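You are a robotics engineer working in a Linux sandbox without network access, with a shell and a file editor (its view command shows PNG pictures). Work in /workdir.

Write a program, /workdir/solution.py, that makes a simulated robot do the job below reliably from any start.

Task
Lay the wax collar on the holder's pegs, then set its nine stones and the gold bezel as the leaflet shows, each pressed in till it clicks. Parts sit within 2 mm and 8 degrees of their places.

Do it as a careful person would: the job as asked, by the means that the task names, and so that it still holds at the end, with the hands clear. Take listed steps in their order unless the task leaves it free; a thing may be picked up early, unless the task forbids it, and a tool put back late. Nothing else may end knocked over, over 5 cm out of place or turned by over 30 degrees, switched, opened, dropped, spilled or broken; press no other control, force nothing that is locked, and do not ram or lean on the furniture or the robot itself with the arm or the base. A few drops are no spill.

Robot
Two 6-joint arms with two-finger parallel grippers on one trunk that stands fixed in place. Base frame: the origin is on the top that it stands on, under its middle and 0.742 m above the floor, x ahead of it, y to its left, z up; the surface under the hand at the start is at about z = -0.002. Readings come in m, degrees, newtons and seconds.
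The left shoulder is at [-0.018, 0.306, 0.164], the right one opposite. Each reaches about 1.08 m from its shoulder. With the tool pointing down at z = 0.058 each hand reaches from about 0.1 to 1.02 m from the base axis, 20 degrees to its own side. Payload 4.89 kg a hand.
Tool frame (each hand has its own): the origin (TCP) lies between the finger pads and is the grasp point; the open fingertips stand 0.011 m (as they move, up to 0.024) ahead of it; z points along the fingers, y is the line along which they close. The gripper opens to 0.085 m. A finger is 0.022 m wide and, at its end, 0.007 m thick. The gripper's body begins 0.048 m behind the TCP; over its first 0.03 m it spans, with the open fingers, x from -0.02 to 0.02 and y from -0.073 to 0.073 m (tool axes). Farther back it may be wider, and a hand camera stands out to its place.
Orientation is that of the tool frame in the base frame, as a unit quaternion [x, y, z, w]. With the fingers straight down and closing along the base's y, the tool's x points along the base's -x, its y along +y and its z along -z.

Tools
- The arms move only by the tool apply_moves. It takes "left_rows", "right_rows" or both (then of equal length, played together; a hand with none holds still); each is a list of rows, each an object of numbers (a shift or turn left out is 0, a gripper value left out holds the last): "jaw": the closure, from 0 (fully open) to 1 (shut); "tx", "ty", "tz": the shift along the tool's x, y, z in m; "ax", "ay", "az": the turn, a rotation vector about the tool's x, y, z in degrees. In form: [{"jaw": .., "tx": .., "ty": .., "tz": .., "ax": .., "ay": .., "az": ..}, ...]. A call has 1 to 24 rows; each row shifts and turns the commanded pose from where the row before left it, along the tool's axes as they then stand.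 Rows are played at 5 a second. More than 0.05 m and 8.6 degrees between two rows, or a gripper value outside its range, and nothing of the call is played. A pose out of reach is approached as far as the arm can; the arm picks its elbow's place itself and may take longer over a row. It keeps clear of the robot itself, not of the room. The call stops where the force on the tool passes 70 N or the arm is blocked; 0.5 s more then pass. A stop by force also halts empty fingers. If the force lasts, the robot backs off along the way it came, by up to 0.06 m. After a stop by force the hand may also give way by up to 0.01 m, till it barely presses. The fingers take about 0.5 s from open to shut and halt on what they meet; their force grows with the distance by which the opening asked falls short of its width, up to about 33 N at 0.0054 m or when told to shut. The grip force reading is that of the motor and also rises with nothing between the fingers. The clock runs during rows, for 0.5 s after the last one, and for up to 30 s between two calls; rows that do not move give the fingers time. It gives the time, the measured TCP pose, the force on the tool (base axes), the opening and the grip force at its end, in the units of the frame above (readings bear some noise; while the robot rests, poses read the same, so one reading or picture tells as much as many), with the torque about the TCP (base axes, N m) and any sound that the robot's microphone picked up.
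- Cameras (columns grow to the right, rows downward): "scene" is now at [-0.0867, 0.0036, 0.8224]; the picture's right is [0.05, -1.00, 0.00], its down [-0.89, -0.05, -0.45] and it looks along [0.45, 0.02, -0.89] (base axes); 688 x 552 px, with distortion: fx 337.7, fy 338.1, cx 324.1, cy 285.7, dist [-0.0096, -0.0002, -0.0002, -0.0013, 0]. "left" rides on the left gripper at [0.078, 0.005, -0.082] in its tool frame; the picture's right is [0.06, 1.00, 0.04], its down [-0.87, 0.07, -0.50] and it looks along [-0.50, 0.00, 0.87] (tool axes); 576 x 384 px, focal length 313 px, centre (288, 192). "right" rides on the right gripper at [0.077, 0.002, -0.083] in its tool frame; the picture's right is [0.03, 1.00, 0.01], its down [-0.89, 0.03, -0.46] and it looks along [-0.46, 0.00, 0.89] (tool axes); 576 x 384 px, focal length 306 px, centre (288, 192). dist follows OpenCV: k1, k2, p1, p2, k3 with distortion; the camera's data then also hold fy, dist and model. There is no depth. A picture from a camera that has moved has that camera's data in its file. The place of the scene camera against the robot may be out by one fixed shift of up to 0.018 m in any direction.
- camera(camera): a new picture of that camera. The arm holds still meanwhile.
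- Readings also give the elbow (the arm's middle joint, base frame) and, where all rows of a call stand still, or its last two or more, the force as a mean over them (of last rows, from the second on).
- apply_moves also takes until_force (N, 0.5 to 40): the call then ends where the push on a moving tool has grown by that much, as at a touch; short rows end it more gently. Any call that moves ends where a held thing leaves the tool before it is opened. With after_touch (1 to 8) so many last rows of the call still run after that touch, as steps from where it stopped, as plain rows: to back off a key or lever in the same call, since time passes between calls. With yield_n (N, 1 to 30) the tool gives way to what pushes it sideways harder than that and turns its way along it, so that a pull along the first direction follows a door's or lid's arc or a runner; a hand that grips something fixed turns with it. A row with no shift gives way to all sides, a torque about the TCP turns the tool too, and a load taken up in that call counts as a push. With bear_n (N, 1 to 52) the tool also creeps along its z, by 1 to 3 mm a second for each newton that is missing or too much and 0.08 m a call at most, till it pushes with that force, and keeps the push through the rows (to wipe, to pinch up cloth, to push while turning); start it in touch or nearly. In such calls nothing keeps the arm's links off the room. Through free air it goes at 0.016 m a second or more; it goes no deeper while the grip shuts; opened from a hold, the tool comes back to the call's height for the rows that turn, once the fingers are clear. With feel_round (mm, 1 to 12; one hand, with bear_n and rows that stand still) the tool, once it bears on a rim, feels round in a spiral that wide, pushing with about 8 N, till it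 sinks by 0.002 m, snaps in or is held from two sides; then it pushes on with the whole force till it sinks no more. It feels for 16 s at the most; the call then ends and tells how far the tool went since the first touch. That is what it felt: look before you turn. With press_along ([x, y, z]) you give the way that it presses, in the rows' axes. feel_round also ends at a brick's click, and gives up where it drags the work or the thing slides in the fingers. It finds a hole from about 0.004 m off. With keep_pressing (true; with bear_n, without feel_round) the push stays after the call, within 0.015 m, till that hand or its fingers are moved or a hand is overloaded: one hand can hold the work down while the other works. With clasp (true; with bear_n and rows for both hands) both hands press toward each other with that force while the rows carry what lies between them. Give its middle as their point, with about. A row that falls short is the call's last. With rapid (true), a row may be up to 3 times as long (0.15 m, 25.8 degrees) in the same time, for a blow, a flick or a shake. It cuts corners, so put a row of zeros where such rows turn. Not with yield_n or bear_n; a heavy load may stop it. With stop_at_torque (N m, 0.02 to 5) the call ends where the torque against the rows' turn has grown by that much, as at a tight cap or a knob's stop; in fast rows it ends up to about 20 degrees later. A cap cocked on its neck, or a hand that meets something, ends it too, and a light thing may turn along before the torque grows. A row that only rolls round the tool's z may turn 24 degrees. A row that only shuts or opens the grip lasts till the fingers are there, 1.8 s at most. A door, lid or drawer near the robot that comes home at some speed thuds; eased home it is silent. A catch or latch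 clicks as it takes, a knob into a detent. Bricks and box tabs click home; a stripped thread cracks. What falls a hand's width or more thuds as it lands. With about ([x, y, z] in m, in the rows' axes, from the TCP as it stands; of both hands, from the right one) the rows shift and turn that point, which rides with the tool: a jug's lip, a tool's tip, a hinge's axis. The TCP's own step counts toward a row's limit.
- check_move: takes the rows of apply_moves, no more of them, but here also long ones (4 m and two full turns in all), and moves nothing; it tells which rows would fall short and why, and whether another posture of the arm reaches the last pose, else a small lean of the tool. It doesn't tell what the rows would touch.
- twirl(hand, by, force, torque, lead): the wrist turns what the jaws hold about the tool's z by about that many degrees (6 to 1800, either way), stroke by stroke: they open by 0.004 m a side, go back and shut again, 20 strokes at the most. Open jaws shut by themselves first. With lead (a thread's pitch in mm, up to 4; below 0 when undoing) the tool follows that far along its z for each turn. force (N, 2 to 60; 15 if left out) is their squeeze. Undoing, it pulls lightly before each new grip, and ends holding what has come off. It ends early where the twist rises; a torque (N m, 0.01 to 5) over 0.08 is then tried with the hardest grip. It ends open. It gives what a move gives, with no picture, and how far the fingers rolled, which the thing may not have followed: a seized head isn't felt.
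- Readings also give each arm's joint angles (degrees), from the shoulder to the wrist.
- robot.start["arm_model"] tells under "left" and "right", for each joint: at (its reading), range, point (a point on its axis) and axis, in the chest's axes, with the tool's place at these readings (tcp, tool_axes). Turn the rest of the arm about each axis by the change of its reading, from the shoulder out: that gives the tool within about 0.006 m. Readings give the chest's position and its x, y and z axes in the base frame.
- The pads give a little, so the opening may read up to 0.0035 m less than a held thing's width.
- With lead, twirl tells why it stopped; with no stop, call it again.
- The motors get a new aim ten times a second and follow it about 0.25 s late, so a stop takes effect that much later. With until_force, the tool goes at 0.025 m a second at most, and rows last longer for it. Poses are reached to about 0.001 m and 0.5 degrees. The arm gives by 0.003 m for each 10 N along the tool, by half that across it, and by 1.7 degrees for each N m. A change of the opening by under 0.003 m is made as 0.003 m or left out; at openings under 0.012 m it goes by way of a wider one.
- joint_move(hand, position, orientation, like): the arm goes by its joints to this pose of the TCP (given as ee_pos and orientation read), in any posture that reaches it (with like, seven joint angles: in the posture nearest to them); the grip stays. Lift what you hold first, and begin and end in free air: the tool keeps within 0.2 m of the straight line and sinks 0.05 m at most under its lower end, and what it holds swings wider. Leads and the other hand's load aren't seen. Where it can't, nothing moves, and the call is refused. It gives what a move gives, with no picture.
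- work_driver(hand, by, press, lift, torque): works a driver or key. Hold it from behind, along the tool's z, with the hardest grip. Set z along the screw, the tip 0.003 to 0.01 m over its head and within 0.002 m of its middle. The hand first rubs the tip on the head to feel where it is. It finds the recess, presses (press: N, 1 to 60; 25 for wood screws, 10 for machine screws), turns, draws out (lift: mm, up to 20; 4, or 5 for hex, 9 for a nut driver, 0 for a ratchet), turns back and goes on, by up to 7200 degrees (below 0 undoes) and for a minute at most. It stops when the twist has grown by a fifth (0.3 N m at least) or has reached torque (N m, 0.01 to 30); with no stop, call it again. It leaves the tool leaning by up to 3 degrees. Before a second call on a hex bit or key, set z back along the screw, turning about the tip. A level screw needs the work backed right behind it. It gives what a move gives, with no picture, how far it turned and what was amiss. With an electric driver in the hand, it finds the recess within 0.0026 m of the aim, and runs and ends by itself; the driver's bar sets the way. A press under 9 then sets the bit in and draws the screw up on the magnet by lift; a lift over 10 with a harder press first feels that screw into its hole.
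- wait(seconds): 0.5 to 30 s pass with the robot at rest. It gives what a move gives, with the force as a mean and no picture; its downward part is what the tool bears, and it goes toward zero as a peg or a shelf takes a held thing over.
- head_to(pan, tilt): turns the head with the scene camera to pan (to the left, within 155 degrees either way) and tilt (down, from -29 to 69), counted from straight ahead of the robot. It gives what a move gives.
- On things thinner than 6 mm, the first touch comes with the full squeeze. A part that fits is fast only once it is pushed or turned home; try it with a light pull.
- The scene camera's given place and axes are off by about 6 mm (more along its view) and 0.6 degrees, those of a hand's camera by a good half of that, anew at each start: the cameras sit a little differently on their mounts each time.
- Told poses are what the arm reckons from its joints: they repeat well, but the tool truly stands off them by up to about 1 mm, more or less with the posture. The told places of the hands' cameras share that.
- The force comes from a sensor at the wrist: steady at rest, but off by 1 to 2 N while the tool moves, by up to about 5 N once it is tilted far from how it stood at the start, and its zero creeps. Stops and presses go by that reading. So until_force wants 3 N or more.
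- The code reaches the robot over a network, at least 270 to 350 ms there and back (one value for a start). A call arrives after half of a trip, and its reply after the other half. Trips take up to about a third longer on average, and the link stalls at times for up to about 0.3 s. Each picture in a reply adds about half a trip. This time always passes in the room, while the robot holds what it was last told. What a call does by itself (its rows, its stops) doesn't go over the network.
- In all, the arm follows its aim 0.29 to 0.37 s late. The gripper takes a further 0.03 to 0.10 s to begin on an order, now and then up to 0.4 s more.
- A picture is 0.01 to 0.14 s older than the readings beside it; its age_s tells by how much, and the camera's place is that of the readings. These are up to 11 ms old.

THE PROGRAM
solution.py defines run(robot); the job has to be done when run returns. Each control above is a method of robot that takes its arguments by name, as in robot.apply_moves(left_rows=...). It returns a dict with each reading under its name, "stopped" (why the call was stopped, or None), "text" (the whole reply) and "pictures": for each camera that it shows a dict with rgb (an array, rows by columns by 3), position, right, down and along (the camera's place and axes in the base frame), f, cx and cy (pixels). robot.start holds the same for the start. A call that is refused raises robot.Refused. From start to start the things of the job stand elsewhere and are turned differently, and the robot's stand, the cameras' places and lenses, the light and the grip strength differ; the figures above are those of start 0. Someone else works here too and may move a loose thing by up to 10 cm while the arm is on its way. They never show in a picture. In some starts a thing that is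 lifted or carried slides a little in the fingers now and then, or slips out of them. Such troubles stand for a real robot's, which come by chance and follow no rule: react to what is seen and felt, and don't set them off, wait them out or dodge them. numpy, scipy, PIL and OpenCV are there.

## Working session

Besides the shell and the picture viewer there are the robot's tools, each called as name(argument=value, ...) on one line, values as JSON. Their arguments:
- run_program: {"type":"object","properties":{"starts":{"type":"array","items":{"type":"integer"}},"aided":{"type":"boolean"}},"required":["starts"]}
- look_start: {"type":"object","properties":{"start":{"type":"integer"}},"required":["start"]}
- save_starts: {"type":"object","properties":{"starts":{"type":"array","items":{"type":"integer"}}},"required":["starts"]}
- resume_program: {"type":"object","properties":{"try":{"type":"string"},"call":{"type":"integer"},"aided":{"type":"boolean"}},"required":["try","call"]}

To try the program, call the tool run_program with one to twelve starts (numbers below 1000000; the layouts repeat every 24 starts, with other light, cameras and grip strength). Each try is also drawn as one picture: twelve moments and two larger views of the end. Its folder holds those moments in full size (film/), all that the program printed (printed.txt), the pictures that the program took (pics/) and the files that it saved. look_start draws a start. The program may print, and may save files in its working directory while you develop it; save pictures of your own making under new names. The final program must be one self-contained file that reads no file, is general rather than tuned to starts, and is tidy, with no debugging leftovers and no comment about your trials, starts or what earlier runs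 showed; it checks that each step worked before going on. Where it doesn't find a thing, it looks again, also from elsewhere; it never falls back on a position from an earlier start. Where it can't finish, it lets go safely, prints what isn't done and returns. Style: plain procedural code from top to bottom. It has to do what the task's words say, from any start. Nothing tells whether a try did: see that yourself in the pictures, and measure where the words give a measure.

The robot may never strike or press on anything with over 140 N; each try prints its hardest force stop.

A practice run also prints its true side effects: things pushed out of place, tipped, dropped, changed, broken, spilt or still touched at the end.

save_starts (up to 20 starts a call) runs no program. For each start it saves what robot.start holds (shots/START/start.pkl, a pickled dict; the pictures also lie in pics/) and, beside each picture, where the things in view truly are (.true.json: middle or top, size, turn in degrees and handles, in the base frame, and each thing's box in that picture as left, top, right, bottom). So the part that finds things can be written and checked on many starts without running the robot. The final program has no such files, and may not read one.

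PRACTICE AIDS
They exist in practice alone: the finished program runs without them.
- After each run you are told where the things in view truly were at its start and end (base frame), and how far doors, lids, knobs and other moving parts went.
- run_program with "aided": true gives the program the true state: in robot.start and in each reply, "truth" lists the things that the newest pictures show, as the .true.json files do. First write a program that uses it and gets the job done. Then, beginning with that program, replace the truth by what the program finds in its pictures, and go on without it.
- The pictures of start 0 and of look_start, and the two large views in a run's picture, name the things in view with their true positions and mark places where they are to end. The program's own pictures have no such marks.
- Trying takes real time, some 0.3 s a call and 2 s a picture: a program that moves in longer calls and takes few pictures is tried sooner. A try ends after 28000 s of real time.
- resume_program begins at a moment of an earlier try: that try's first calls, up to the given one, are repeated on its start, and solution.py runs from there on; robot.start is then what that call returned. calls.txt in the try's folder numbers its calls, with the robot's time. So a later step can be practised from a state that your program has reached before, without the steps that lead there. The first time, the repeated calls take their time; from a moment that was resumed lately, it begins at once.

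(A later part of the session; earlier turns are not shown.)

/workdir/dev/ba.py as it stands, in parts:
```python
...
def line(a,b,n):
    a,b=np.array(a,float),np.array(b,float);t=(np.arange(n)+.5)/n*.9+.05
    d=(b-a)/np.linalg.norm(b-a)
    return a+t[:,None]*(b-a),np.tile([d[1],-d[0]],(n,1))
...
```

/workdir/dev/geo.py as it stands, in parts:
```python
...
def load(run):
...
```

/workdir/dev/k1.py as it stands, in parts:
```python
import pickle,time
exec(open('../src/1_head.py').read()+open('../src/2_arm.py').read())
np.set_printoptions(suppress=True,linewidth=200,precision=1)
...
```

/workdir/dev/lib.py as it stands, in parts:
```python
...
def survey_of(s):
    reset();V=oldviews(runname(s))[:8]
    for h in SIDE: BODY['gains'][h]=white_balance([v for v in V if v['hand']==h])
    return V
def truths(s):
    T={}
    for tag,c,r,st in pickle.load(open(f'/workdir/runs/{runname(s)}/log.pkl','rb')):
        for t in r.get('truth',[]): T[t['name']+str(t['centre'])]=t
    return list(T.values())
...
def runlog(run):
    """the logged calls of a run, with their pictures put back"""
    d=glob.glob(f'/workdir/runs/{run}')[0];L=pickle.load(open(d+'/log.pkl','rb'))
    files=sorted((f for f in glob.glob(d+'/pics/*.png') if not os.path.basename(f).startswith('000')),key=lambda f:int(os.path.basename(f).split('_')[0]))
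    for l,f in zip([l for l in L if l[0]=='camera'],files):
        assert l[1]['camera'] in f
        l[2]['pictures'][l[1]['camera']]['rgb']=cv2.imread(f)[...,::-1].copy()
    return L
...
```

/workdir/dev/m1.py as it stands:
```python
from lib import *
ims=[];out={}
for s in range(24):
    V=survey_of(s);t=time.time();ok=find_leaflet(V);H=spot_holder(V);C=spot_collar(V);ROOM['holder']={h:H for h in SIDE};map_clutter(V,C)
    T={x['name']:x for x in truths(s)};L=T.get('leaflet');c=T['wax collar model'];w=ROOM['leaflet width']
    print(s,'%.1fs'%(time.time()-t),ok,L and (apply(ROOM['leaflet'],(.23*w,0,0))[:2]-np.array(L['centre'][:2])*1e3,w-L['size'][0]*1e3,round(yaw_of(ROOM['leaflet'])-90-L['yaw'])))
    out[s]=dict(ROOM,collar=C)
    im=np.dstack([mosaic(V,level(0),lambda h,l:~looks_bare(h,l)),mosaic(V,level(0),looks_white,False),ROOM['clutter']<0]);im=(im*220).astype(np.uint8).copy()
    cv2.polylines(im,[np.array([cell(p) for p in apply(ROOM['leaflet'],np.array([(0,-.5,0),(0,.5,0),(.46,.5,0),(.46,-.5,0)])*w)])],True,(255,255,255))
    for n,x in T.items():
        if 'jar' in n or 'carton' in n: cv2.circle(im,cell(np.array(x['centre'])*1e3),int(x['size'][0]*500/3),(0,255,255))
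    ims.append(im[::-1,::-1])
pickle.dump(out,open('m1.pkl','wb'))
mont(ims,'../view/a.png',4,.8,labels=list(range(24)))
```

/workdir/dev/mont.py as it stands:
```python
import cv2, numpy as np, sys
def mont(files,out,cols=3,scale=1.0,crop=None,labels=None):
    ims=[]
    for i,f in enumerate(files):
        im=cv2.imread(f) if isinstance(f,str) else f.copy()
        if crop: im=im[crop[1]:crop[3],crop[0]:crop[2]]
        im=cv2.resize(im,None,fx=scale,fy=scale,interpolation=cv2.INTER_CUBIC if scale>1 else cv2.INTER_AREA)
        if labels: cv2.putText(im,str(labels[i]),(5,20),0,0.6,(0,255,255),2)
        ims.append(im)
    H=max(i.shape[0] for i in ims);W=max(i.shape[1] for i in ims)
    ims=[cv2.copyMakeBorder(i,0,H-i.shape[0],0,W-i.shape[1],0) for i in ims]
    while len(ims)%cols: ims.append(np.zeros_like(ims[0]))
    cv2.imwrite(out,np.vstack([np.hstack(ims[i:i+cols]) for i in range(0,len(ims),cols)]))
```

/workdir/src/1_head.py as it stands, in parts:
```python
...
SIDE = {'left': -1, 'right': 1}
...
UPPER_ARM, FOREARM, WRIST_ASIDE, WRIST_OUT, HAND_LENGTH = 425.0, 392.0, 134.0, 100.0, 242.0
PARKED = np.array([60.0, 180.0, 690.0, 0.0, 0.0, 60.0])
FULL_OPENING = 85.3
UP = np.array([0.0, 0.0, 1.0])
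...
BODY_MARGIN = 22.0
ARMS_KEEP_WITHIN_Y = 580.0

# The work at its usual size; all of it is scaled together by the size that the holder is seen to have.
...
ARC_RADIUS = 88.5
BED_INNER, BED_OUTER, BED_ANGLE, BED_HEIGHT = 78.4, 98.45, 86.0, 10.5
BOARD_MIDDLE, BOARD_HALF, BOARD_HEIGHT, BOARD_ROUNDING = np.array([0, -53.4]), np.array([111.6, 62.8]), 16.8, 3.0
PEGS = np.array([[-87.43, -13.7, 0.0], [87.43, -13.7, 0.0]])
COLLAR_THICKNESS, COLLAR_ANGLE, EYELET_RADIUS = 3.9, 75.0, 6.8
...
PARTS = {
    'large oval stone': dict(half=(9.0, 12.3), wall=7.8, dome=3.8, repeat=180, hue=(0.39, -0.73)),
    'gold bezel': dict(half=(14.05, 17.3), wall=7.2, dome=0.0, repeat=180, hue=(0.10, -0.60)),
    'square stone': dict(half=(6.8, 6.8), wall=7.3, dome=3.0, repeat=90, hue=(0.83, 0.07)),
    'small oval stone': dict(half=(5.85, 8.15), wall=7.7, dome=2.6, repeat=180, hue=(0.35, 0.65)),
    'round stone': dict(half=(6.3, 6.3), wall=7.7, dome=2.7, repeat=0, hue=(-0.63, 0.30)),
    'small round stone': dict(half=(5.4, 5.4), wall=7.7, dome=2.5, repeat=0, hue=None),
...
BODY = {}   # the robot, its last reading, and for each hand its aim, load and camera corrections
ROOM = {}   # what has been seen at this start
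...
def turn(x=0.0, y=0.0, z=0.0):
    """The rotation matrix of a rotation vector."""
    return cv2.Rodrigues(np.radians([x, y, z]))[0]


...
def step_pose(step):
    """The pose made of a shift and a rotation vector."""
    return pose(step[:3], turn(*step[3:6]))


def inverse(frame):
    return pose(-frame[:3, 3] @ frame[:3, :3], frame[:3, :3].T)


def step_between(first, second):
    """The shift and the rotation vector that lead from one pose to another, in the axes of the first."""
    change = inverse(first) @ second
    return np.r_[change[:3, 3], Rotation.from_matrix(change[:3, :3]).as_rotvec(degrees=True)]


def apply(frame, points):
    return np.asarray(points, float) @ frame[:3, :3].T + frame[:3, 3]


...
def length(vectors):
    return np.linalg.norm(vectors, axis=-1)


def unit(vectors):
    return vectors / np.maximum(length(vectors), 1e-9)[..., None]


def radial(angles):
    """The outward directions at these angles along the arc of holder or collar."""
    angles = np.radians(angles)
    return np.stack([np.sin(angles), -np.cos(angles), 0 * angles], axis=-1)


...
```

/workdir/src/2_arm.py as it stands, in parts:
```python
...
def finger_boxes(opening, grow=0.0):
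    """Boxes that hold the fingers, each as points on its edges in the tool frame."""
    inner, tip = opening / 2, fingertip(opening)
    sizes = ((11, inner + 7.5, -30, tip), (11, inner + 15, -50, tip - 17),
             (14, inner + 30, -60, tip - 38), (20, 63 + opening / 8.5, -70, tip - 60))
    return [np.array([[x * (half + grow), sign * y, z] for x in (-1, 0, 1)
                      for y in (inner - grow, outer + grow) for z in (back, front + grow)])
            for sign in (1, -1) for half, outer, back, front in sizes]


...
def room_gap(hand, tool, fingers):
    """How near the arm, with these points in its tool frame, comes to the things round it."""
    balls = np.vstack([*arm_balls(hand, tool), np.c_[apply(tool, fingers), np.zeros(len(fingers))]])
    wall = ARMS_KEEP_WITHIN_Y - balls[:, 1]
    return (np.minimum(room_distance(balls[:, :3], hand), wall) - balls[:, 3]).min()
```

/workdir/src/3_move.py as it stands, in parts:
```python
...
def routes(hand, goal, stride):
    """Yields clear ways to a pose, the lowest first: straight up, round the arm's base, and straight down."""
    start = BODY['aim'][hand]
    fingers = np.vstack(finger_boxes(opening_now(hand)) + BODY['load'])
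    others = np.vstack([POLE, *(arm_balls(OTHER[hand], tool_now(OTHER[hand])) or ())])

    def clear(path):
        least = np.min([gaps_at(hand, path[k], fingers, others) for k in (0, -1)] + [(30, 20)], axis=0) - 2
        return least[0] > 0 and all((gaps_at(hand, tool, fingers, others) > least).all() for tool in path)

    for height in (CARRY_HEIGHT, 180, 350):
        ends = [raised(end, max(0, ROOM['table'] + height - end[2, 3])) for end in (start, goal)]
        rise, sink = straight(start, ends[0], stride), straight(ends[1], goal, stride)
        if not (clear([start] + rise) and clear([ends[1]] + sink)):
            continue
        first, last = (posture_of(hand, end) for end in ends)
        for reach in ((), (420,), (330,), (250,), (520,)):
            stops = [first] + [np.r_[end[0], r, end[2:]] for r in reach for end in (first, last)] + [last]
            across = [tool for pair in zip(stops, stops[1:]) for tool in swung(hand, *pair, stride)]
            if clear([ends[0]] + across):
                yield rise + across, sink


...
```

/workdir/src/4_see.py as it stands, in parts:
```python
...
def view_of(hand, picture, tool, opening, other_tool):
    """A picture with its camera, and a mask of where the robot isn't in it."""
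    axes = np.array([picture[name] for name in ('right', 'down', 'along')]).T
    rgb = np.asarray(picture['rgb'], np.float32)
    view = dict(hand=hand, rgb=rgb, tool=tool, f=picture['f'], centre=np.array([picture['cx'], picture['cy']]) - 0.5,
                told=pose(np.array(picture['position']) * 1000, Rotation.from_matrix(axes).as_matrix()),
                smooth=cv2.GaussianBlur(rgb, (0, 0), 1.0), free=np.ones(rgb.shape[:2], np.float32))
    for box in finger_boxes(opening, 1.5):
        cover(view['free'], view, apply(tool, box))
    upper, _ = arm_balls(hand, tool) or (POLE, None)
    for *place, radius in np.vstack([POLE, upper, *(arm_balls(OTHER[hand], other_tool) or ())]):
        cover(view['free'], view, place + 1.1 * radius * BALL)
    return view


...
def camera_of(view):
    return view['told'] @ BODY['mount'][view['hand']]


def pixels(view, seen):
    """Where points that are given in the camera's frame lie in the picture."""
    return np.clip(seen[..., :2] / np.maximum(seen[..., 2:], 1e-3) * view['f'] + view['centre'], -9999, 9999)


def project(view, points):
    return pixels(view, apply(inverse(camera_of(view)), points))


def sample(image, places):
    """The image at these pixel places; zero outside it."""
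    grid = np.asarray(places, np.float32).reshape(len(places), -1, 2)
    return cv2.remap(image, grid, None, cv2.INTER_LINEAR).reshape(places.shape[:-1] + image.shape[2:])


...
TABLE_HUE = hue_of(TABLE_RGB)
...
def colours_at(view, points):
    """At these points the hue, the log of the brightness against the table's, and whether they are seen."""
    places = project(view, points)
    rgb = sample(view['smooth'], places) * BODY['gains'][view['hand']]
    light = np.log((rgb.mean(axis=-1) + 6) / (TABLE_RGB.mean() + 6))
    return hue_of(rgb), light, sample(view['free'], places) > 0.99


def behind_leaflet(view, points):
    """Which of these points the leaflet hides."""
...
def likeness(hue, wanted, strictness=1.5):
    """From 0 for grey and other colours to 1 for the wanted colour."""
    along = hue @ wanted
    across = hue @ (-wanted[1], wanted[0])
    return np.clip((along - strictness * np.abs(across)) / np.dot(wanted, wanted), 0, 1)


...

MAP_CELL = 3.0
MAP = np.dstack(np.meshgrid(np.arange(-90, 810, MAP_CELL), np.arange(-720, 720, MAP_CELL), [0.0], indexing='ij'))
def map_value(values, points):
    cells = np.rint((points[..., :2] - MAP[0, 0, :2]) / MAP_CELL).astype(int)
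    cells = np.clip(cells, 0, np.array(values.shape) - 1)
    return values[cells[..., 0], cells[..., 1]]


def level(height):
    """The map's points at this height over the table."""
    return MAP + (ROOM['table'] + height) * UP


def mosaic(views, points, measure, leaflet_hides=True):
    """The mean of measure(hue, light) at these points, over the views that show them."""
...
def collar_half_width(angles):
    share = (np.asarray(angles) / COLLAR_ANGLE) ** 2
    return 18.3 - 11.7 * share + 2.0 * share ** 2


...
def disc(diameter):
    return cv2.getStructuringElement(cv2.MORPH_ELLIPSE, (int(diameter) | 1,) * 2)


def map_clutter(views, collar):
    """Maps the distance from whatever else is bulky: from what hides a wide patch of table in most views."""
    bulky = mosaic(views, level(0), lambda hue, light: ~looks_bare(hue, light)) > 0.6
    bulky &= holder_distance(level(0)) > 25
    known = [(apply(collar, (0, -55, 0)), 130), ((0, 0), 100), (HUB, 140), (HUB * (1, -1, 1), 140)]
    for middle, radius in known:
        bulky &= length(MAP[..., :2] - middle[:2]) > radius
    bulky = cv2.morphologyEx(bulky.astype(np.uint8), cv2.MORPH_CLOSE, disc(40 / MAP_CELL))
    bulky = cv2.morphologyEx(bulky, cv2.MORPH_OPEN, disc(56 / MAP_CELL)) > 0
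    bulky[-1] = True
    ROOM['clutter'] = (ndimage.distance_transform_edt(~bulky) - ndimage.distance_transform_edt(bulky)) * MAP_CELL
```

View /workdir/view/a.png

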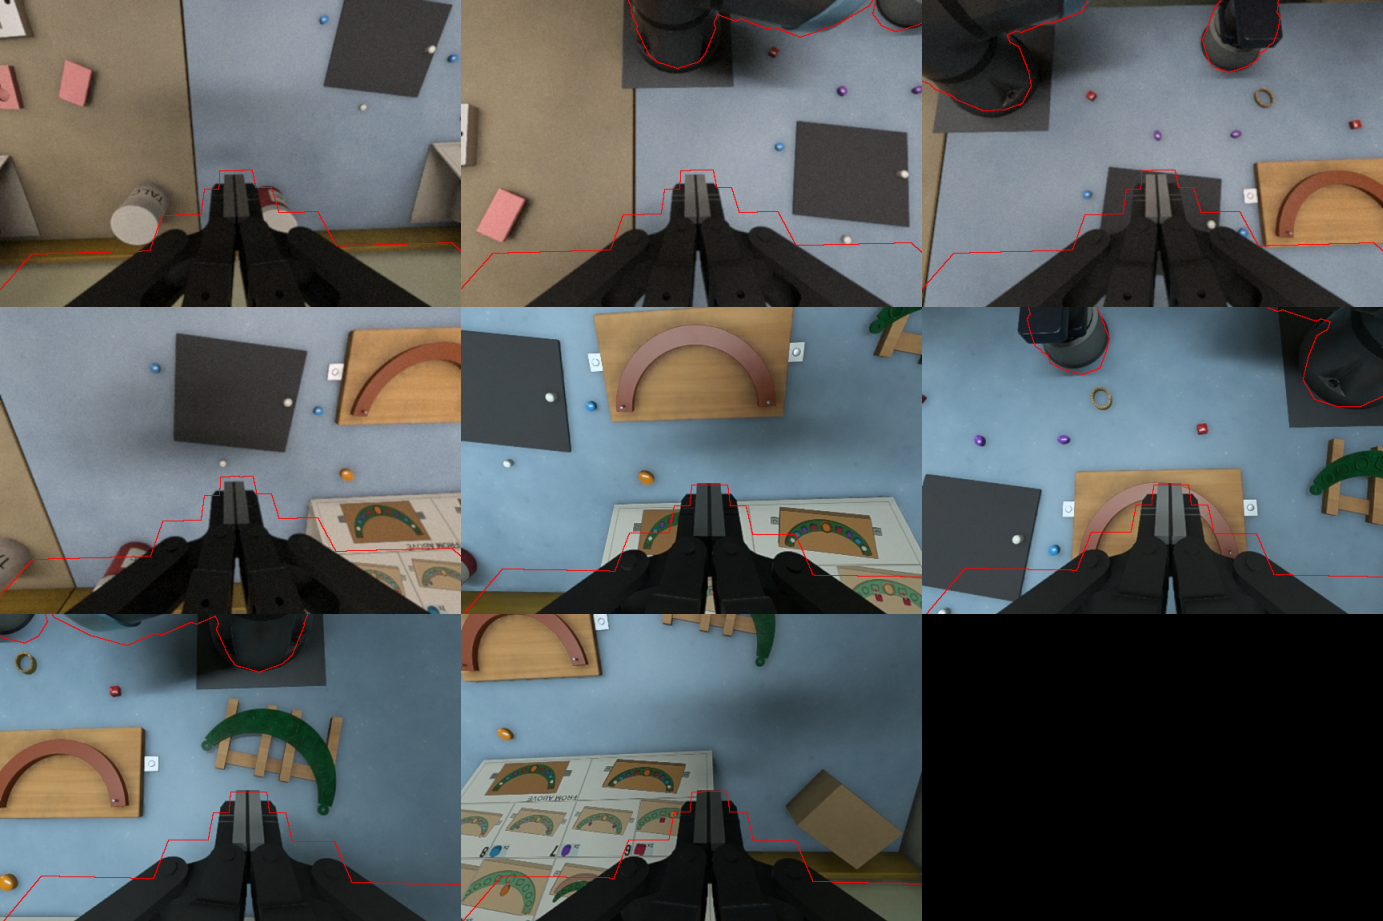

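```bash
cd /workdir/dev && python -c "
from lib import *
for r in ('15','3','20','2'):
  for l in runlog('021_start'+r):
    if l[0]=='apply_moves' and l[2]['stopped']: print(r,l[2]['stopped'][:200],l[2]['left_joint angles'],l[2]['left_elbow'],l[2]['clock'],len(l[1].get('left_rows',[])))
"; grep -il "blocked" ../runs/00[67]*/printed.txt
```

```text
15 stopped in row 16 (left hand): the arm was blocked (forearm on something outside); the commanded pose is now the measured one [56.8, -10.6, 0.0, 54.4, 43.8, 90.1, 56.8] [0.0108, 0.4821, 0.5821] 13.5 20
15 stopped in row 5 (left hand): the arm was blocked (forearm on something outside); the commanded pose is now the measured one [59.1, -10.3, 0.0, 48.6, 38.0, 90.1, 59.3] [0.0152, 0.4819, 0.5819] 16.7 8
15 stopped in row 5 (left hand): the arm was blocked (forearm on something outside); the commanded pose is now the measured one [61.4, -10.3, 0.0, 40.6, 30.1, 90.1, 61.5] [0.0171, 0.4831, 0.5818] 19.6 7
15 stopped in row 11 (left hand): the arm was blocked; the commanded pose is now the measured one [48.0, -12.3, 0.0, 73.5, 59.0, 89.2, 48.0] [-0.0061, 0.4821, 0.579] 44.5 21
../runs/007_start15/printed.txt
```

View /workdir/runs/021_start15/film.png

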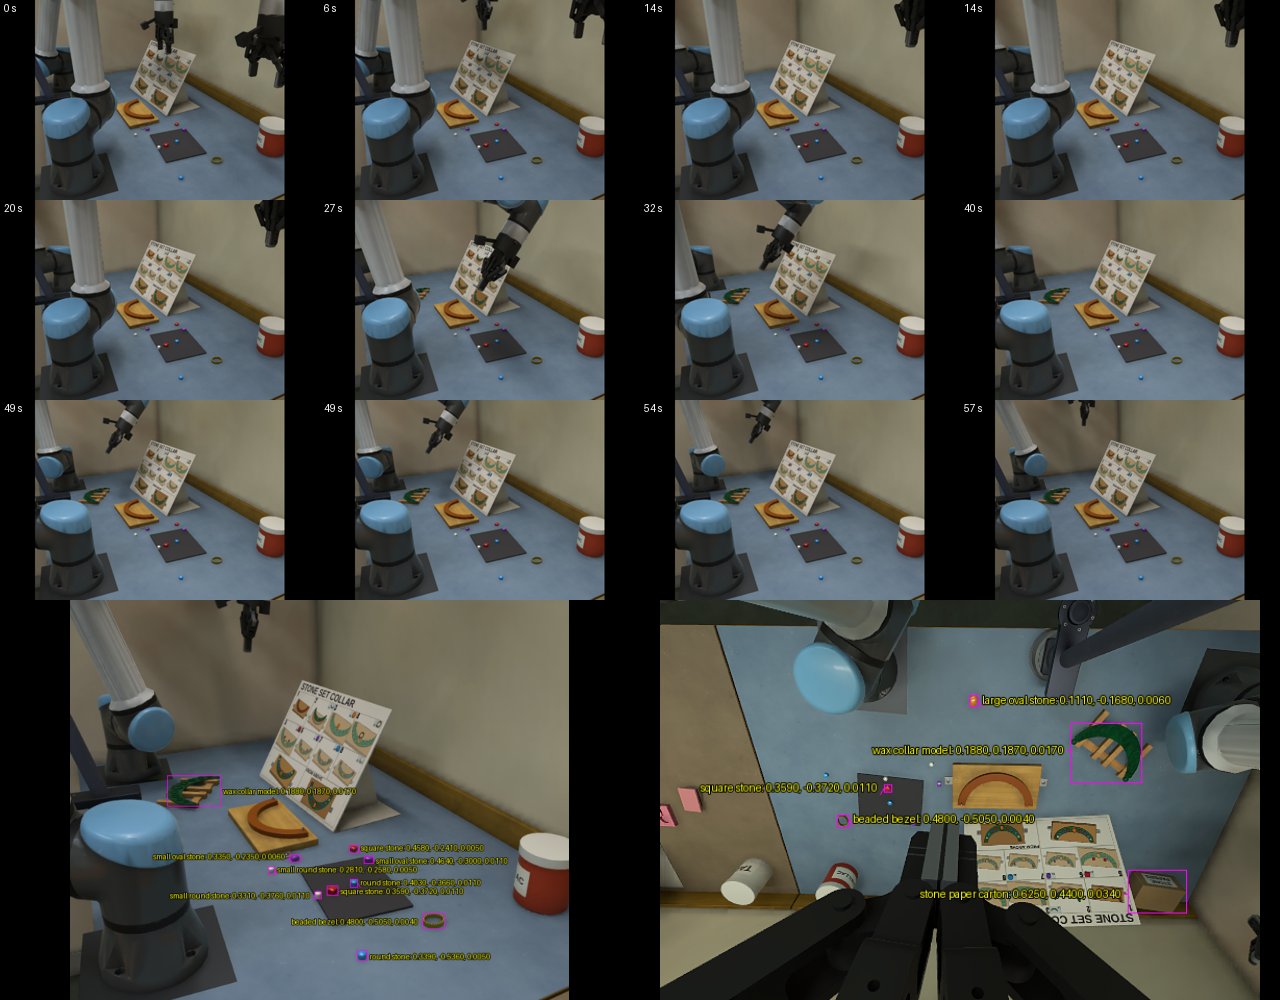

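```bash
cd /workdir/dev && grep -i blocked ../runs/007_start15/printed.txt | cut -c1-330; python -c "
from lib import *
o=pickle.load(open('m1.pkl','rb'))
for s in range(24):
    c=o[s]['clutter'];ys=np.arange(480,715,3);r=[]
    for x in(-30,100,200,300,400):
        v=map_value(c,np.array([(x,y,0) for y in ys]))<0;r.append(int(ys[v.argmax()]) if v.any() else 0)
    st=pickle.load(open(f'../shots/{s}/start.pkl','rb'))
    if any(r):print(s,r,st['left_elbow'])
"
```

```text
go [0.4  0.45 0.36] t 5.6 [0.4003, 0.4272, 0.3583] [0.004, 1.0, -0.005, 0.002] F [-0.2, 0.3, 0.0] T [-0.06, -0.01, 0.0] open 0.0852 0.0 q [-24.8, -24.6, 0.0, 107.3, 82.7, 89.5, -25.2] stopped in row 12 (left hand): the arm was blocked (forearm on something outside); the commanded pose is now the measured one None []
go [0.42 0.45 0.27] t 18.5 [0.4011, 0.4322, 0.2628] [0.002, 0.991, -0.001, -0.132] F [-0.4, -0.2, 0.8] T [0.03, -0.08, -0.01] open 0.0852 0.0 q [-21.2, -14.0, 0.0, 112.1, 83.8, 95.3, -20.6] stopped in row 4 (left hand): the arm was blocked (forearm on something outside); the commanded pose is now the measured one None []
0 [0, 675, 669, 672, 672] [0.143, 0.354, 0.5761]
9 [0, 669, 672, 672, 0] [0.1379, 0.3831, 0.5801]
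11 [699, 0, 0, 0, 0] [0.1909, 0.34, 0.5609]
12 [675, 669, 657, 660, 648] [0.2089, 0.366, 0.5581]
13 [693, 678, 678, 681, 681] [0.1038, 0.4, 0.586]
15 [0, 588, 573, 582, 654] [0.1678, 0.3231, 0.564]
16 [0, 669, 675, 678, 684] [0.126, 0.3901, 0.5829]
17 [672, 684, 696, 0, 0] [0.148, 0.3771, 0.5779]
19 [651, 663, 675, 681, 0] [0.1182, 0.3781, 0.583]
22 [0, 585, 597, 609, 621] [0.1469, 0.378, 0.5781]
```

```bash
cd /workdir/dev && cat > m2.py <<'E'
from lib import *
o=pickle.load(open('m1.pkl','rb'));P={}
cols={'large oval stone':(0,140,255),'square stone':(0,0,255),'small oval stone':(200,0,160),'round stone':(255,100,0),'small round stone':(255,255,255),'beaded bezel':(0,255,255),'wood':(120,170,190),'bed':(60,70,170),'collar':(0,200,0),'stone sorting board':(90,90,90)}
for s in range(24):
    V=survey_of(s);ROOM.update(o[s]);T=truths(s);H=ROOM['holder']['right']
    for v in V:
        items=[('wood',apply(H,[(x,-30,-10) for x in(-30,0,30)])),('bed',apply(H,90*radial(np.array([-40,0,40.])))),('collar',apply(o[s]['collar'],90*radial(np.array([-20,0,20.]))))]
        for t in T:
            if t['name'] not in cols: continue
            p=np.array(t['centre'])*1e3;r=radial(np.arange(0,360,30.))
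            items.append((t['name'],p+(r*(13.2,16.5,0))@turn(z=t['yaw']).T+2*UP if 'bezel' in t['name'] else p+2*r))
        for n,p in items:
            h,l,seen=colours_at(v,p)
            if seen.all() and not behind_leaflet(v,p).any(): P.setdefault(n,[]).append(np.r_[np.median(h,0),np.median(l)])
im=np.zeros((800,1400,3),np.uint8)
for k,p in P.items():
    p=np.array(p);print(k,len(p),np.median(p,0),np.percentile(p,[5,95],axis=0).round(2).T.tolist())
    for q in p: cv2.circle(im,(int(600+q[0]*400),int(280-q[1]*300)),2,cols[k],-1)
cv2.line(im,(600,0),(600,800),(80,80,80));cv2.line(im,(0,280),(1400,280),(80,80,80))
cv2.imwrite('../view/a.png',cv2.resize(im,None,fx=.7,fy=.7,interpolation=cv2.INTER_AREA))
E
python m2.py
```

```text
wood 71 [ 0.22 -0.39  0.26] [[0.14, 0.3], [-0.53, -0.29], [0.0, 0.53]]
bed 65 [ 0.37 -0.18  0.02] [[0.23, 0.56], [-0.38, -0.08], [-0.3, 0.43]]
small round stone 156 [-0.03  0.    0.29] [[-0.13, 0.09], [-0.08, 0.07], [-0.34, 0.71]]
collar 60 [-1.07 -0.45 -0.97] [[-1.52, -0.22], [-0.65, -0.1], [-1.31, -0.18]]
small oval stone 167 [ 0.3   0.57 -0.05] [[0.09, 0.52], [0.36, 0.81], [-0.59, 0.27]]
large oval stone 74 [ 0.38 -0.69  0.12] [[0.25, 0.56], [-1.31, -0.27], [-0.28, 0.55]]
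square stone 165 [ 0.7   0.06 -0.13] [[0.37, 1.1], [-0.11, 0.18], [-0.69, 0.32]]
round stone 148 [-0.56  0.27 -0.  ] [[-0.7, -0.31], [0.17, 0.39], [-0.38, 0.43]]
stone sorting board 86 [-0.    0.03 -0.68] [[-0.06, 0.08], [-0.03, 0.13], [-0.96, -0.4]]
beaded bezel 62 [ 0.04 -0.2  -0.14] [[-0.15, 0.15], [-0.43, 0.06], [-0.62, 0.08]]
```

View /workdir/view/a.png

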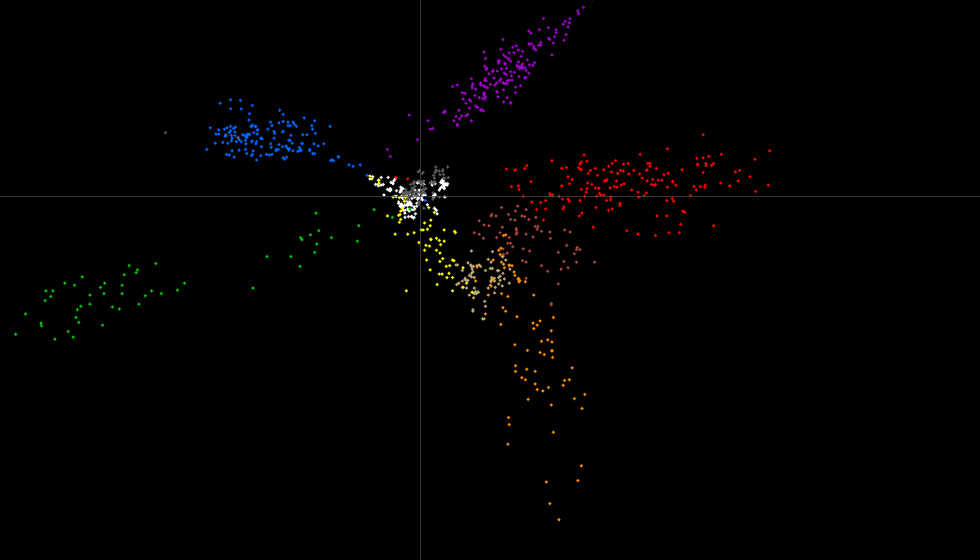

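```bash
cd /workdir/src && python - <<'E'
s=open('1_head.py').read()
s=s.replace("hue=(0.39, -0.73)","hue=(0.38, -0.75)").replace("hue=(0.10, -0.60)","hue=(0.08, -0.30)").replace("hue=(0.83, 0.07)","hue=(0.70, 0.06)").replace("hue=(0.35, 0.65)","hue=(0.30, 0.57)").replace("hue=(-0.63, 0.30)","hue=(-0.56, 0.27)")
s=s.replace("PARKED = np.array([60.0, 180.0, 690.0, 0.0, 0.0, 60.0])","PARKED = np.array([55.0, 260.0, 700.0, 0.0, 0.0, 55.0])").replace("ARMS_KEEP_WITHIN_Y = 580.0\n","OWN_WIDTH = 530.0\n")
open('1_head.py','w').write(s)
s=open('2_arm.py').read()
s=s.replace("ARMS_KEEP_WITHIN_Y - balls","ROOM['wall'] - balls").replace("(11, inner + 15, -50, tip - 17)","(11, inner + 16, -50, tip - 14)")
open('2_arm.py','w').write(s)
s=open('3_move.py').read()
s=s.replace("""        for reach in ((), (420,), (330,), (250,), (520,)):
            stops = [first] + [np.r_[end[0], r, end[2:]] for r in reach for end in (first, last)] + [last]
""","""        detours = [[np.r_[stop[0], reach, stop[2:]] for stop in between]
                   for between in ([(first + last) / 2], [first, last]) for reach in (420, 330, 520, 250)]
        for detour in [[]] + detours:
            stops = [first] + detour + [last]
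""")
open('3_move.py','w').write(s)
s=open('4_see.py').read()
s=s.replace("MAP_CELL = 3.0","MAP_CELL = 2.0").replace("place + 1.1 * radius","place + 1.15 * radius")
s=s.replace("""    ROOM['clutter'] = (""","""    blue = mosaic(views, level(0), lambda hue, _: length(hue - TABLE_HUE) < 0.12)
    on_table = blue[np.abs(MAP[:, 0, 0] - 300) < 150].mean(axis=0) > 0.6
    ROOM['wall'] = max(OWN_WIDTH, MAP[0, on_table, 1].max(initial=0) - 55)
    ROOM['clutter'] = (""")
s+='''def around(values, radius):
    """For each cell the values on a circle round it, sorted."""
    shifts = np.rint(radius * radial(np.arange(0, 360, 30))[:, :2]).astype(int)
    return np.sort([np.roll(values, shift, (0, 1)) for shift in shifts], axis=0)


def spot_parts(views, name, points):
    """The places on a grid of points where something of this part's colour and size lies, the likeliest first."""
    def colour(hue, light):
        if part['hue'] is None:
            return light + 1 - 2.5 * np.clip(length(hue) - 0.08, 0, 0.4)
        return likeness(hue, part['hue'], 1.0 if part['dome'] else 0.5)

    part = PARTS[name]
    cell = length(points[0, 1] - points[0, 0]) / ROOM['scale']
    small, large = np.array(part['half']) / cell
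    values = mosaic(views, points, colour)
    outside = around(cv2.GaussianBlur(values, (0, 0), 1.5 / cell), 1.15 * large + 6 / cell)[-4]
    if part['dome']:
        scores = cv2.GaussianBlur(values, (0, 0), 0.45 * small) - outside
    else:
        ring = around(cv2.dilate(values, disc(5 / cell)), (small + large) / 2 - 1.4 / cell)[1:7].mean(axis=0)
        scores = cv2.GaussianBlur(ring - np.maximum(outside, cv2.blur(values, (3, 3))), (0, 0), 1.5 / cell)
    x, y, _ = np.moveaxis(apply(inverse(ROOM['holder']['right']), points) / ROOM['scale'], -1, 0)
    on_tab = (np.abs(np.abs(x) - BOARD_HALF[0] - 10) < 14) & (np.abs(y - BOARD_MIDDLE[1]) < 14)
    peaks = (scores == cv2.dilate(scores, disc(3 * large))) & (scores > 0.12) & ~(on_tab & (part['hue'] is None))
    peaks &= map_value(ROOM['clutter'], points) > -6
    return sorted(zip(scores[peaks].tolist(), points[peaks]), key=lambda found: -found[0])


'''
open('4_see.py','w').write(s)
E
cat > 5_fit.py <<'E'
# ---------------------------------------------------------------- fitting outlines to pictures
#
# An outline function gives, for an eye in the thing's own frame, pieces of the thing's outline:
# points, their tangents, points that show the thing's colour, and how much mere shading counts.

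def polygon_edges(corners, spacing, ends=0.04):
    """Points along an anticlockwise line through corners, with their tangents and outward normals."""
    points, tangents = [], []
    for start, end in zip(corners, corners[1:]):
        count = max(1, round(length(end - start) / spacing))
        shares = ends + (1 - 2 * ends) * (np.arange(count) + 0.5) / count
        points.append(start + shares[:, None] * (end - start))
        tangents.append(np.tile(unit(end - start), (count, 1)))
    return np.vstack(points), np.vstack(tangents), np.cross(np.vstack(tangents), UP)


def bed_edges():
    arc = radial(np.linspace(-BED_ANGLE, BED_ANGLE, 60))
    return polygon_edges(np.vstack([BED_OUTER * arc, BED_INNER * arc[::-1], BED_OUTER * arc[:1]]), 5)


def board_edges():
    corners = BOARD_MIDDLE + BOARD_HALF * np.array([(-1, -1), (1, -1), (1, 1), (-1, 1), (-1, -1)])
    return polygon_edges(np.c_[corners, np.full(5, -BED_HEIGHT)], 7)


def collar_edges():
    angles = np.linspace(-COLLAR_ANGLE + 1, COLLAR_ANGLE - 1, 75)
    width = collar_half_width(angles)[:, None]
    lines = [(ARC_RADIUS + width) * radial(angles), ((ARC_RADIUS - width) * radial(angles))[::-1]]
    lines += [peg + EYELET_RADIUS * radial(np.linspace(62, 298, 17) - 10 * np.sign(peg[0])) for peg in PEGS]
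    return [np.vstack(column) for column in zip(*(polygon_edges(line, 5) for line in lines))]


BED_EDGES, BOARD_EDGES, COLLAR_EDGES = bed_edges(), board_edges(), collar_edges()


def holder_outline(eye):
    points, tangents, normals = BED_EDGES
    slant = ((eye - points) * normals).sum(axis=1) / eye[2]
    sharp = (slant < 0) | (slant > 0.2)
    bed = (points[sharp], tangents[sharp], points, 1.0)
    points, tangents, normals = BOARD_EDGES
    slant, steep = unit(np.c_[((eye - points) * normals).sum(axis=1), eye[2] - points[:, 2]]).T[..., None]
    drop = np.where(slant > 0, BOARD_HEIGHT - BOARD_ROUNDING, BOARD_ROUNDING) + BOARD_ROUNDING * slant
    return [bed, (points + BOARD_ROUNDING * (steep - 1) * normals - drop * UP, tangents, points - 6 * normals, 0.15)]


def collar_outline(eye):
    points, tangents, normals = COLLAR_EDGES
    facing = ((eye - points) * normals).sum(axis=1, keepdims=True) > 0
    return [(points - facing * COLLAR_THICKNESS * UP, tangents, points - 2 * normals, 0.15)]


def part_corners(name):
    """Points whose hull is the part."""
    part = PARTS[name]
    ring = radial(np.arange(0, 360, 9))
    if part['repeat'] == 90:
        ring = np.array([(x * a, y * b, 0) for x in (1, -1) for y in (1, -1) for a, b in ((1, 0.8), (0.8, 1))])
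    ring = ring * (*part['half'], 0)
    return np.vstack([ring] + [ring * np.cos(rise) + (part['wall'] + part['dome'] * np.sin(rise)) * UP
                               for rise in (0, 0.4, 0.8, 1.2)])


def part_outline(name):
    """The outline function of a part."""
    def outline(eye):
        along = unit(corners.mean(axis=0) - eye)
        flat = (corners - eye) @ np.linalg.svd(along[None])[2][1:].T / ((corners - eye) @ along)[:, None]
        hull = cv2.convexHull(flat.astype(np.float32), returnPoints=False)[:, 0]
        hull = np.r_[hull, hull[0]]
        way = np.r_[0, np.cumsum(length(np.diff(flat[hull], axis=0)))]
        points, ahead = (np.stack([np.interp((np.arange(48) + start) / 48 * way[-1], way, axis)
                                   for axis in corners[hull].T], axis=1) for start in (0.5, 0.55))
        return [(points, unit(ahead - points), inner, 0.2)]

    corners = part_corners(name)
    inner = corners * (0.6, 0.6, 1) if PARTS[name]['dome'] else corners[40:80] * (0.91, 0.91, 0.9)
    return outline


def find_edges(view, places, normals, blend, reach):
    """Along each normal, where the blended colour changes most, and by how much."""
    offsets = np.arange(-reach - 2, reach + 2.1, 0.5)
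    lines = places[:, None] + offsets[:, None] * normals[:, None]
    aside = (normals @ [[0, 1], [-1, 0]])[:, None]
    profiles = np.mean([sample(view['rgb'], lines + k * aside) for k in (-1.5, -0.5, 0.5, 1.5)], axis=0)
    slopes = 2 * length(ndimage.gaussian_filter1d(profiles @ blend, 1.5, axis=1, order=1, mode='nearest'))
    best = slopes[:, 4:-4].argmax(axis=1) + 4
    before, peak, after = (slopes[np.arange(len(best)), best + k] for k in (-1, 0, 1))
    shift = np.clip(0.25 * (before - after) / np.minimum(before - 2 * peak + after, -1e-9), -0.5, 0.5)
    return offsets[best] + shift, np.where(peak >= np.maximum(before, after), peak, 0)


def match_outline(view, outline, to_camera, reach):
    """For the outline's points in view: the points, their edges in the picture, the normals, and which are sharp."""
    matches = []
    for points, tangents, inner, shading in outline(np.linalg.inv(to_camera)[:3, 3]):
        places, ahead, inner = (pixels(view, apply(to_camera, p)) for p in (points, points + 0.1 * tangents, inner))
        normals = unit(ahead - places) @ [[0, 1], [-1, 0]]
        colours = unit(np.vstack([sample(view['rgb'], inner)[sample(view['free'], inner) > 0.99], np.ones(3)]))
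        own = unit(np.median(colours[np.ptp(colours, axis=1) >= np.median(np.ptp(colours, axis=1))], axis=0))
        offsets, strengths = find_edges(view, places, normals, np.eye(3) - (1 - shading) * np.outer(own, own), reach)
        seen = np.minimum(*(sample(view['free'], places + k * normals) for k in (-2, 2))) > 0.99
        matches.append([column[seen] for column in
                        (points, places + offsets[:, None] * normals, normals, strengths > 1.0)])
    return [np.concatenate(column) for column in zip(*matches)]


def fit_outline(views, outline, guess, freedom, reaches=(6, 4, 3, 2, 2), wobble=0.4):
    """Moves a thing from its guessed pose till its outline lies on the edges in the views.

    freedom holds the spread allowed to its shift (3) and its turn (3), and may go on with that of
    the scale (1) and of the camera's place on its mount (6). Each picture may also be off by
    wobble pixels. The result's 'match' is the share of the outline that lies on an edge.
    """
    def to_camera(k, x):
        size = np.diag([ROOM['scale'] + x[6]] * 3 + [1])
        return inverse(camera_of(views[k]) @ step_pose(x[7:])) @ guess @ step_pose(x) @ size

    def misses(x):
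        return np.concatenate([((pixels(views[k], apply(to_camera(k, x), points)) + x[13 + 2 * k:15 + 2 * k] - edges)
                                * normals).sum(axis=1) for k, (points, edges, normals, _) in enumerate(matches)])

    spread = np.r_[freedom, np.zeros(13 - len(freedom)), np.full(2 * len(views), wobble)]
    basis = np.diag(spread)[spread > 0]
    amounts = np.zeros(len(basis))
    for reach in reaches:
        x = amounts @ basis
        matches = [match_outline(view, outline, to_camera(k, x), reach) for k, view in enumerate(views)]
        sharp = np.concatenate([match[3] for match in matches])
        before = left = misses(x)
        slopes = np.stack([(misses(x + 0.001 * row) - before) / 0.001 for row in basis], axis=1)
        for softness in (reach, reach / 2, reach / 4, reach / 5):
            weighted = slopes.T * 3 * sharp / (1 + (left / softness) ** 2)
            change = np.linalg.solve(weighted @ slopes + np.eye(len(basis)), -weighted @ before - amounts)
            left = before + slopes @ change
        amounts = amounts + change
    x = amounts @ basis
    return dict(pose=guess @ step_pose(x), scale=ROOM['scale'] + x[6], mount=step_pose(x[7:]),
                match=(sharp * np.exp(-left ** 2)).sum() / max(len(left), 12 * len(views)))


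E
cd ../dev && python m1.py >/dev/null && cat > m3.py <<'E'
from lib import *
o=pickle.load(open('m1.pkl','rb'));o2={}
for s in range(24):
    V=survey_of(s);ROOM.update(o[s]);T=truths(s);t=time.time();line=''
    for h in SIDE:
        W=[v for v in V if v['hand']==h]
        f=fit_outline(W,holder_outline,ROOM['holder'][h],(10,10,8,0,0,5,.04,2,2,5,.3,.3,.3),(10,8,6,4,3,2,2))
        ROOM['holder'][h]=f['pose'];BODY['mount'][h]=BODY['mount'][h]@f['mount'];ROOM['scale']=f['scale']
        line+=' %.2f/%.3f'%(f['match'],f['scale'])
    ROOM['table']=np.mean([H[2,3] for H in ROOM['holder'].values()])-27.3*ROOM['scale']
    line+=' true %.3f'%([x for x in T if 'wax' in x['name']][0]['size'][0]/.189)
    for n in PARTS:
        P=[np.array(x['centre'][:2])*1e3 for x in T if x['name']==n.replace('gold','beaded')]
        F=spot_parts(V,n,level(7))
        line+=' | '+' '.join(('%d' if min(length(p[:2]-q) for q in P)<8 else '(%d)')%(sc*100) for sc,p in F[:len(P)+1])
    print(s,line);o2[s]=(dict(ROOM),dict(BODY))
pickle.dump(o2,open('m3.pkl','wb'));print(time.time()-t)
E
python m3.py
```

```text
0  0.90/1.000 0.92/1.001 true 1.000 | 72 (64) | 43 (12) | 77 71 (46) | 72 65 | 42 41 (26) | (70) (62) (48)
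1  0.83/1.008 0.90/1.009 true 1.005 | 77 (65) | 94 | 81 74 (40) | 92 88 | 81 51 (28) | (87) 77 76
2  0.90/1.036 0.87/1.042 true 1.032 | 78 (42) | 69 (13) | 71 54 (46) | 66 66 | 51 41 (31) | (60) (57) 53
3  0.89/1.019 0.90/1.021 true 1.016 | 73 (42) | 57 (21) | 77 74 (43) | 82 82 | 76 54 (32) | (105) 67 (63)
4  0.89/1.054 0.95/1.051 true 1.053 | 90 (61) | (96) (19) | 78 61 (53) | (83) 79 | 55 51 (24) | (68) (66) 64
5  0.88/1.005 0.91/1.004 true 1.000 | 78 (56) | 67 (14) | 81 78 (61) | 89 83 | 56 37 (26) | 50 45 (43)
6  0.87/1.027 0.93/1.026 true 1.026 | 77 (55) | 66 | 86 81 (62) | 90 84 | 86 53 (33) | (141) 93 79
7  0.86/1.056 0.90/1.054 true 1.053 | 79 (60) | 90 (19) | 69 69 (43) | 82 74 | 54 52 (29) | (67) 67 66
8  0.90/1.037 0.90/1.034 true 1.032 | 75 (40) | 89 (14) | 92 86 (70) | 94 93 (15) | 72 48 (33) | 84 64 (62)
9  0.90/1.026 0.92/1.022 true 1.026 | 76 (33) | 84 | 86 86 (74) | 94 92 (12) | 48 37 (26) | 125 (101) 77
10  0.86/1.067 0.94/1.090 true 1.069 | (63) (61) | 49 (16) | 86 76 (26) | 91 82 | 53 53 (32) | (135) (77) 69
11  0.91/1.019 0.91/1.017 true 1.021 | 84 (62) | 75 (13) | 88 75 (64) | 88 81 | 66 57 (26) | 68 (67) 64
12  0.92/1.024 0.92/1.029 true 1.026 | (85) 81 | 97 (14) | 87 82 (69) | 89 88 | 68 53 (30) | 87 77 (67)
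13  0.89/1.049 0.92/1.045 true 1.048 | 70 (61) | 86 (17) | 79 76 (55) | 81 80 | 51 49 (29) | 62 (60) (58)
14  0.89/1.037 0.93/1.037 true 1.037 | (79) 75 | 91 (32) | 79 76 (64) | 91 86 | (37) 35 (32) | (127) (64) 64
15  0.92/1.029 0.89/1.031 true 1.026 | (81) 75 | 97 (20) | 87 81 (55) | 94 88 | 86 59 (30) | 70 63 (58)
16  0.89/0.994 0.90/0.991 true 0.995 | 83 (68) | 98 (14) | 80 80 (47) | 85 83 | 51 46 (25) | (65) 60 57
17  0.91/1.058 0.93/1.052 true 1.053 | 76 (76) | 84 (12) | 82 77 (31) | 77 75 | 51 50 (29) | (97) (62) 61
18  0.90/1.064 0.90/1.059 true 1.063 | 76 (53) | 84 (14) | 85 76 (57) | 82 75 | 48 48 (31) | (119) (80) 76
19  0.92/1.029 0.80/1.027 true 1.026 | (63) (29) | (63) (19) | (75) (68) (55) | (78) (65) | (45) (44) (25) | (103) (69) (60)
20  0.90/1.063 0.93/1.060 true 1.058 | 78 (54) | 77 (14) | 81 76 (37) | 94 90 (12) | 77 48 (28) | 56 54 (51)
21  0.86/1.069 0.93/1.058 true 1.063 | (85) (84) | 98 (31) | 65 56 (39) | (85) 79 | 49 46 (32) | (63) (60) (53)
22  0.94/1.020 0.86/1.015 true 1.016 | 65 (63) | 86 | 59 54 (42) | 71 60 | 45 40 (28) | 94 (62) (58)
23  0.87/0.993 0.91/0.995 true 0.995 | 72 (48) | 66 (14) | (92) 80 (79) | 94 76 (17) | 47 34 (27) | 82 (69) (69)
2.734919786453247
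```

```bash
cd /workdir/dev && cat > m4.py <<'E'
from lib import *
o=pickle.load(open('m3.pkl','rb'));ims=[];lab=[]
for s in(0,3,6,10,14,17,19,21):
    V=survey_of(s);ROOM.update(o[s][0]);BODY.update(o[s][1]);T=truths(s)
    print(s,[step_between(np.eye(4),m) for m in BODY['mount'].values()],ROOM['table'])
    for n in ('small round stone','large oval stone'):
        P=[np.array(x['centre'][:2])*1e3 for x in T if x['name']==n]
        for sc,p in spot_parts(V,n,level(7))[:6 if 'round' in n else 3]:
            g=np.dstack(np.meshgrid(np.arange(-35,35,.5),np.arange(-35,35,.5),[0.],indexing='ij'))+p;A=0;W=0
            for v in V:
                u=project(v,g);w=(sample(v['free'],u)>.99)&~behind_leaflet(v,g);A=A+sample(v['rgb'],u)*BODY['gains'][v['hand']]*w[...,None];W=W+w
            ims.append(np.clip(A/np.maximum(W,1)[...,None]*1.2,0,255).astype(np.uint8)[...,::-1].copy());lab.append('%d %d n%d'%(sc*100,min(length(p[:2]-q) for q in P),W[70,70]))
mont(ims,'../view/a.png',9,1,labels=lab)
E
python m4.py
```

```text
0 [array([ 0.17, -2.23,  0.71, -0.16, -0.14, -0.32]), array([-0.13,  0.06, -5.66, -0.34,  0.23, -0.05])] -1.7882538760490263
3 [array([-0.08,  2.21,  2.13,  0.06, -0.02,  0.  ]), array([-0.02, -0.16,  0.02,  0.26,  0.01,  0.11])] -0.10968695675803986
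6 [array([-0.11, -1.68,  5.08, -0.54, -0.21, -0.2 ]), array([-0.03,  1.28,  5.34, -0.16,  0.57,  0.21])] -0.2891800861849312
10 [array([ 0.01,  1.6 , -3.3 , -0.62, -0.45, -0.02]), array([ 0.09, -0.25, -6.69,  0.03, -0.01, -0.31])] -4.046075148198781
14 [array([ 0.09,  3.64,  8.97, -0.34, -0.12, -0.2 ]), array([-0.04, -0.63,  5.89, -0.32,  0.3 , -0.01])] -3.6083372073564526
17 [array([-0.05, -0.4 ,  4.97,  0.36,  0.02, -0.15]), array([-0.1 , -1.17, -1.28, -0.23,  0.41,  0.06])] -3.1840330872767595
19 [array([-0.01, -0.58,  4.06,  0.15,  0.17,  0.28]), array([ 0.19, 11.82,  5.75, -0.08,  0.15,  0.44])] -5.9065877623400596
21 [array([ 0.11,  0.01, -0.61,  0.52, -0.14, -0.09]), array([-0.24,  0.2 , -0.43, -0.26,  0.04,  0.19])] -2.456854049788955
```

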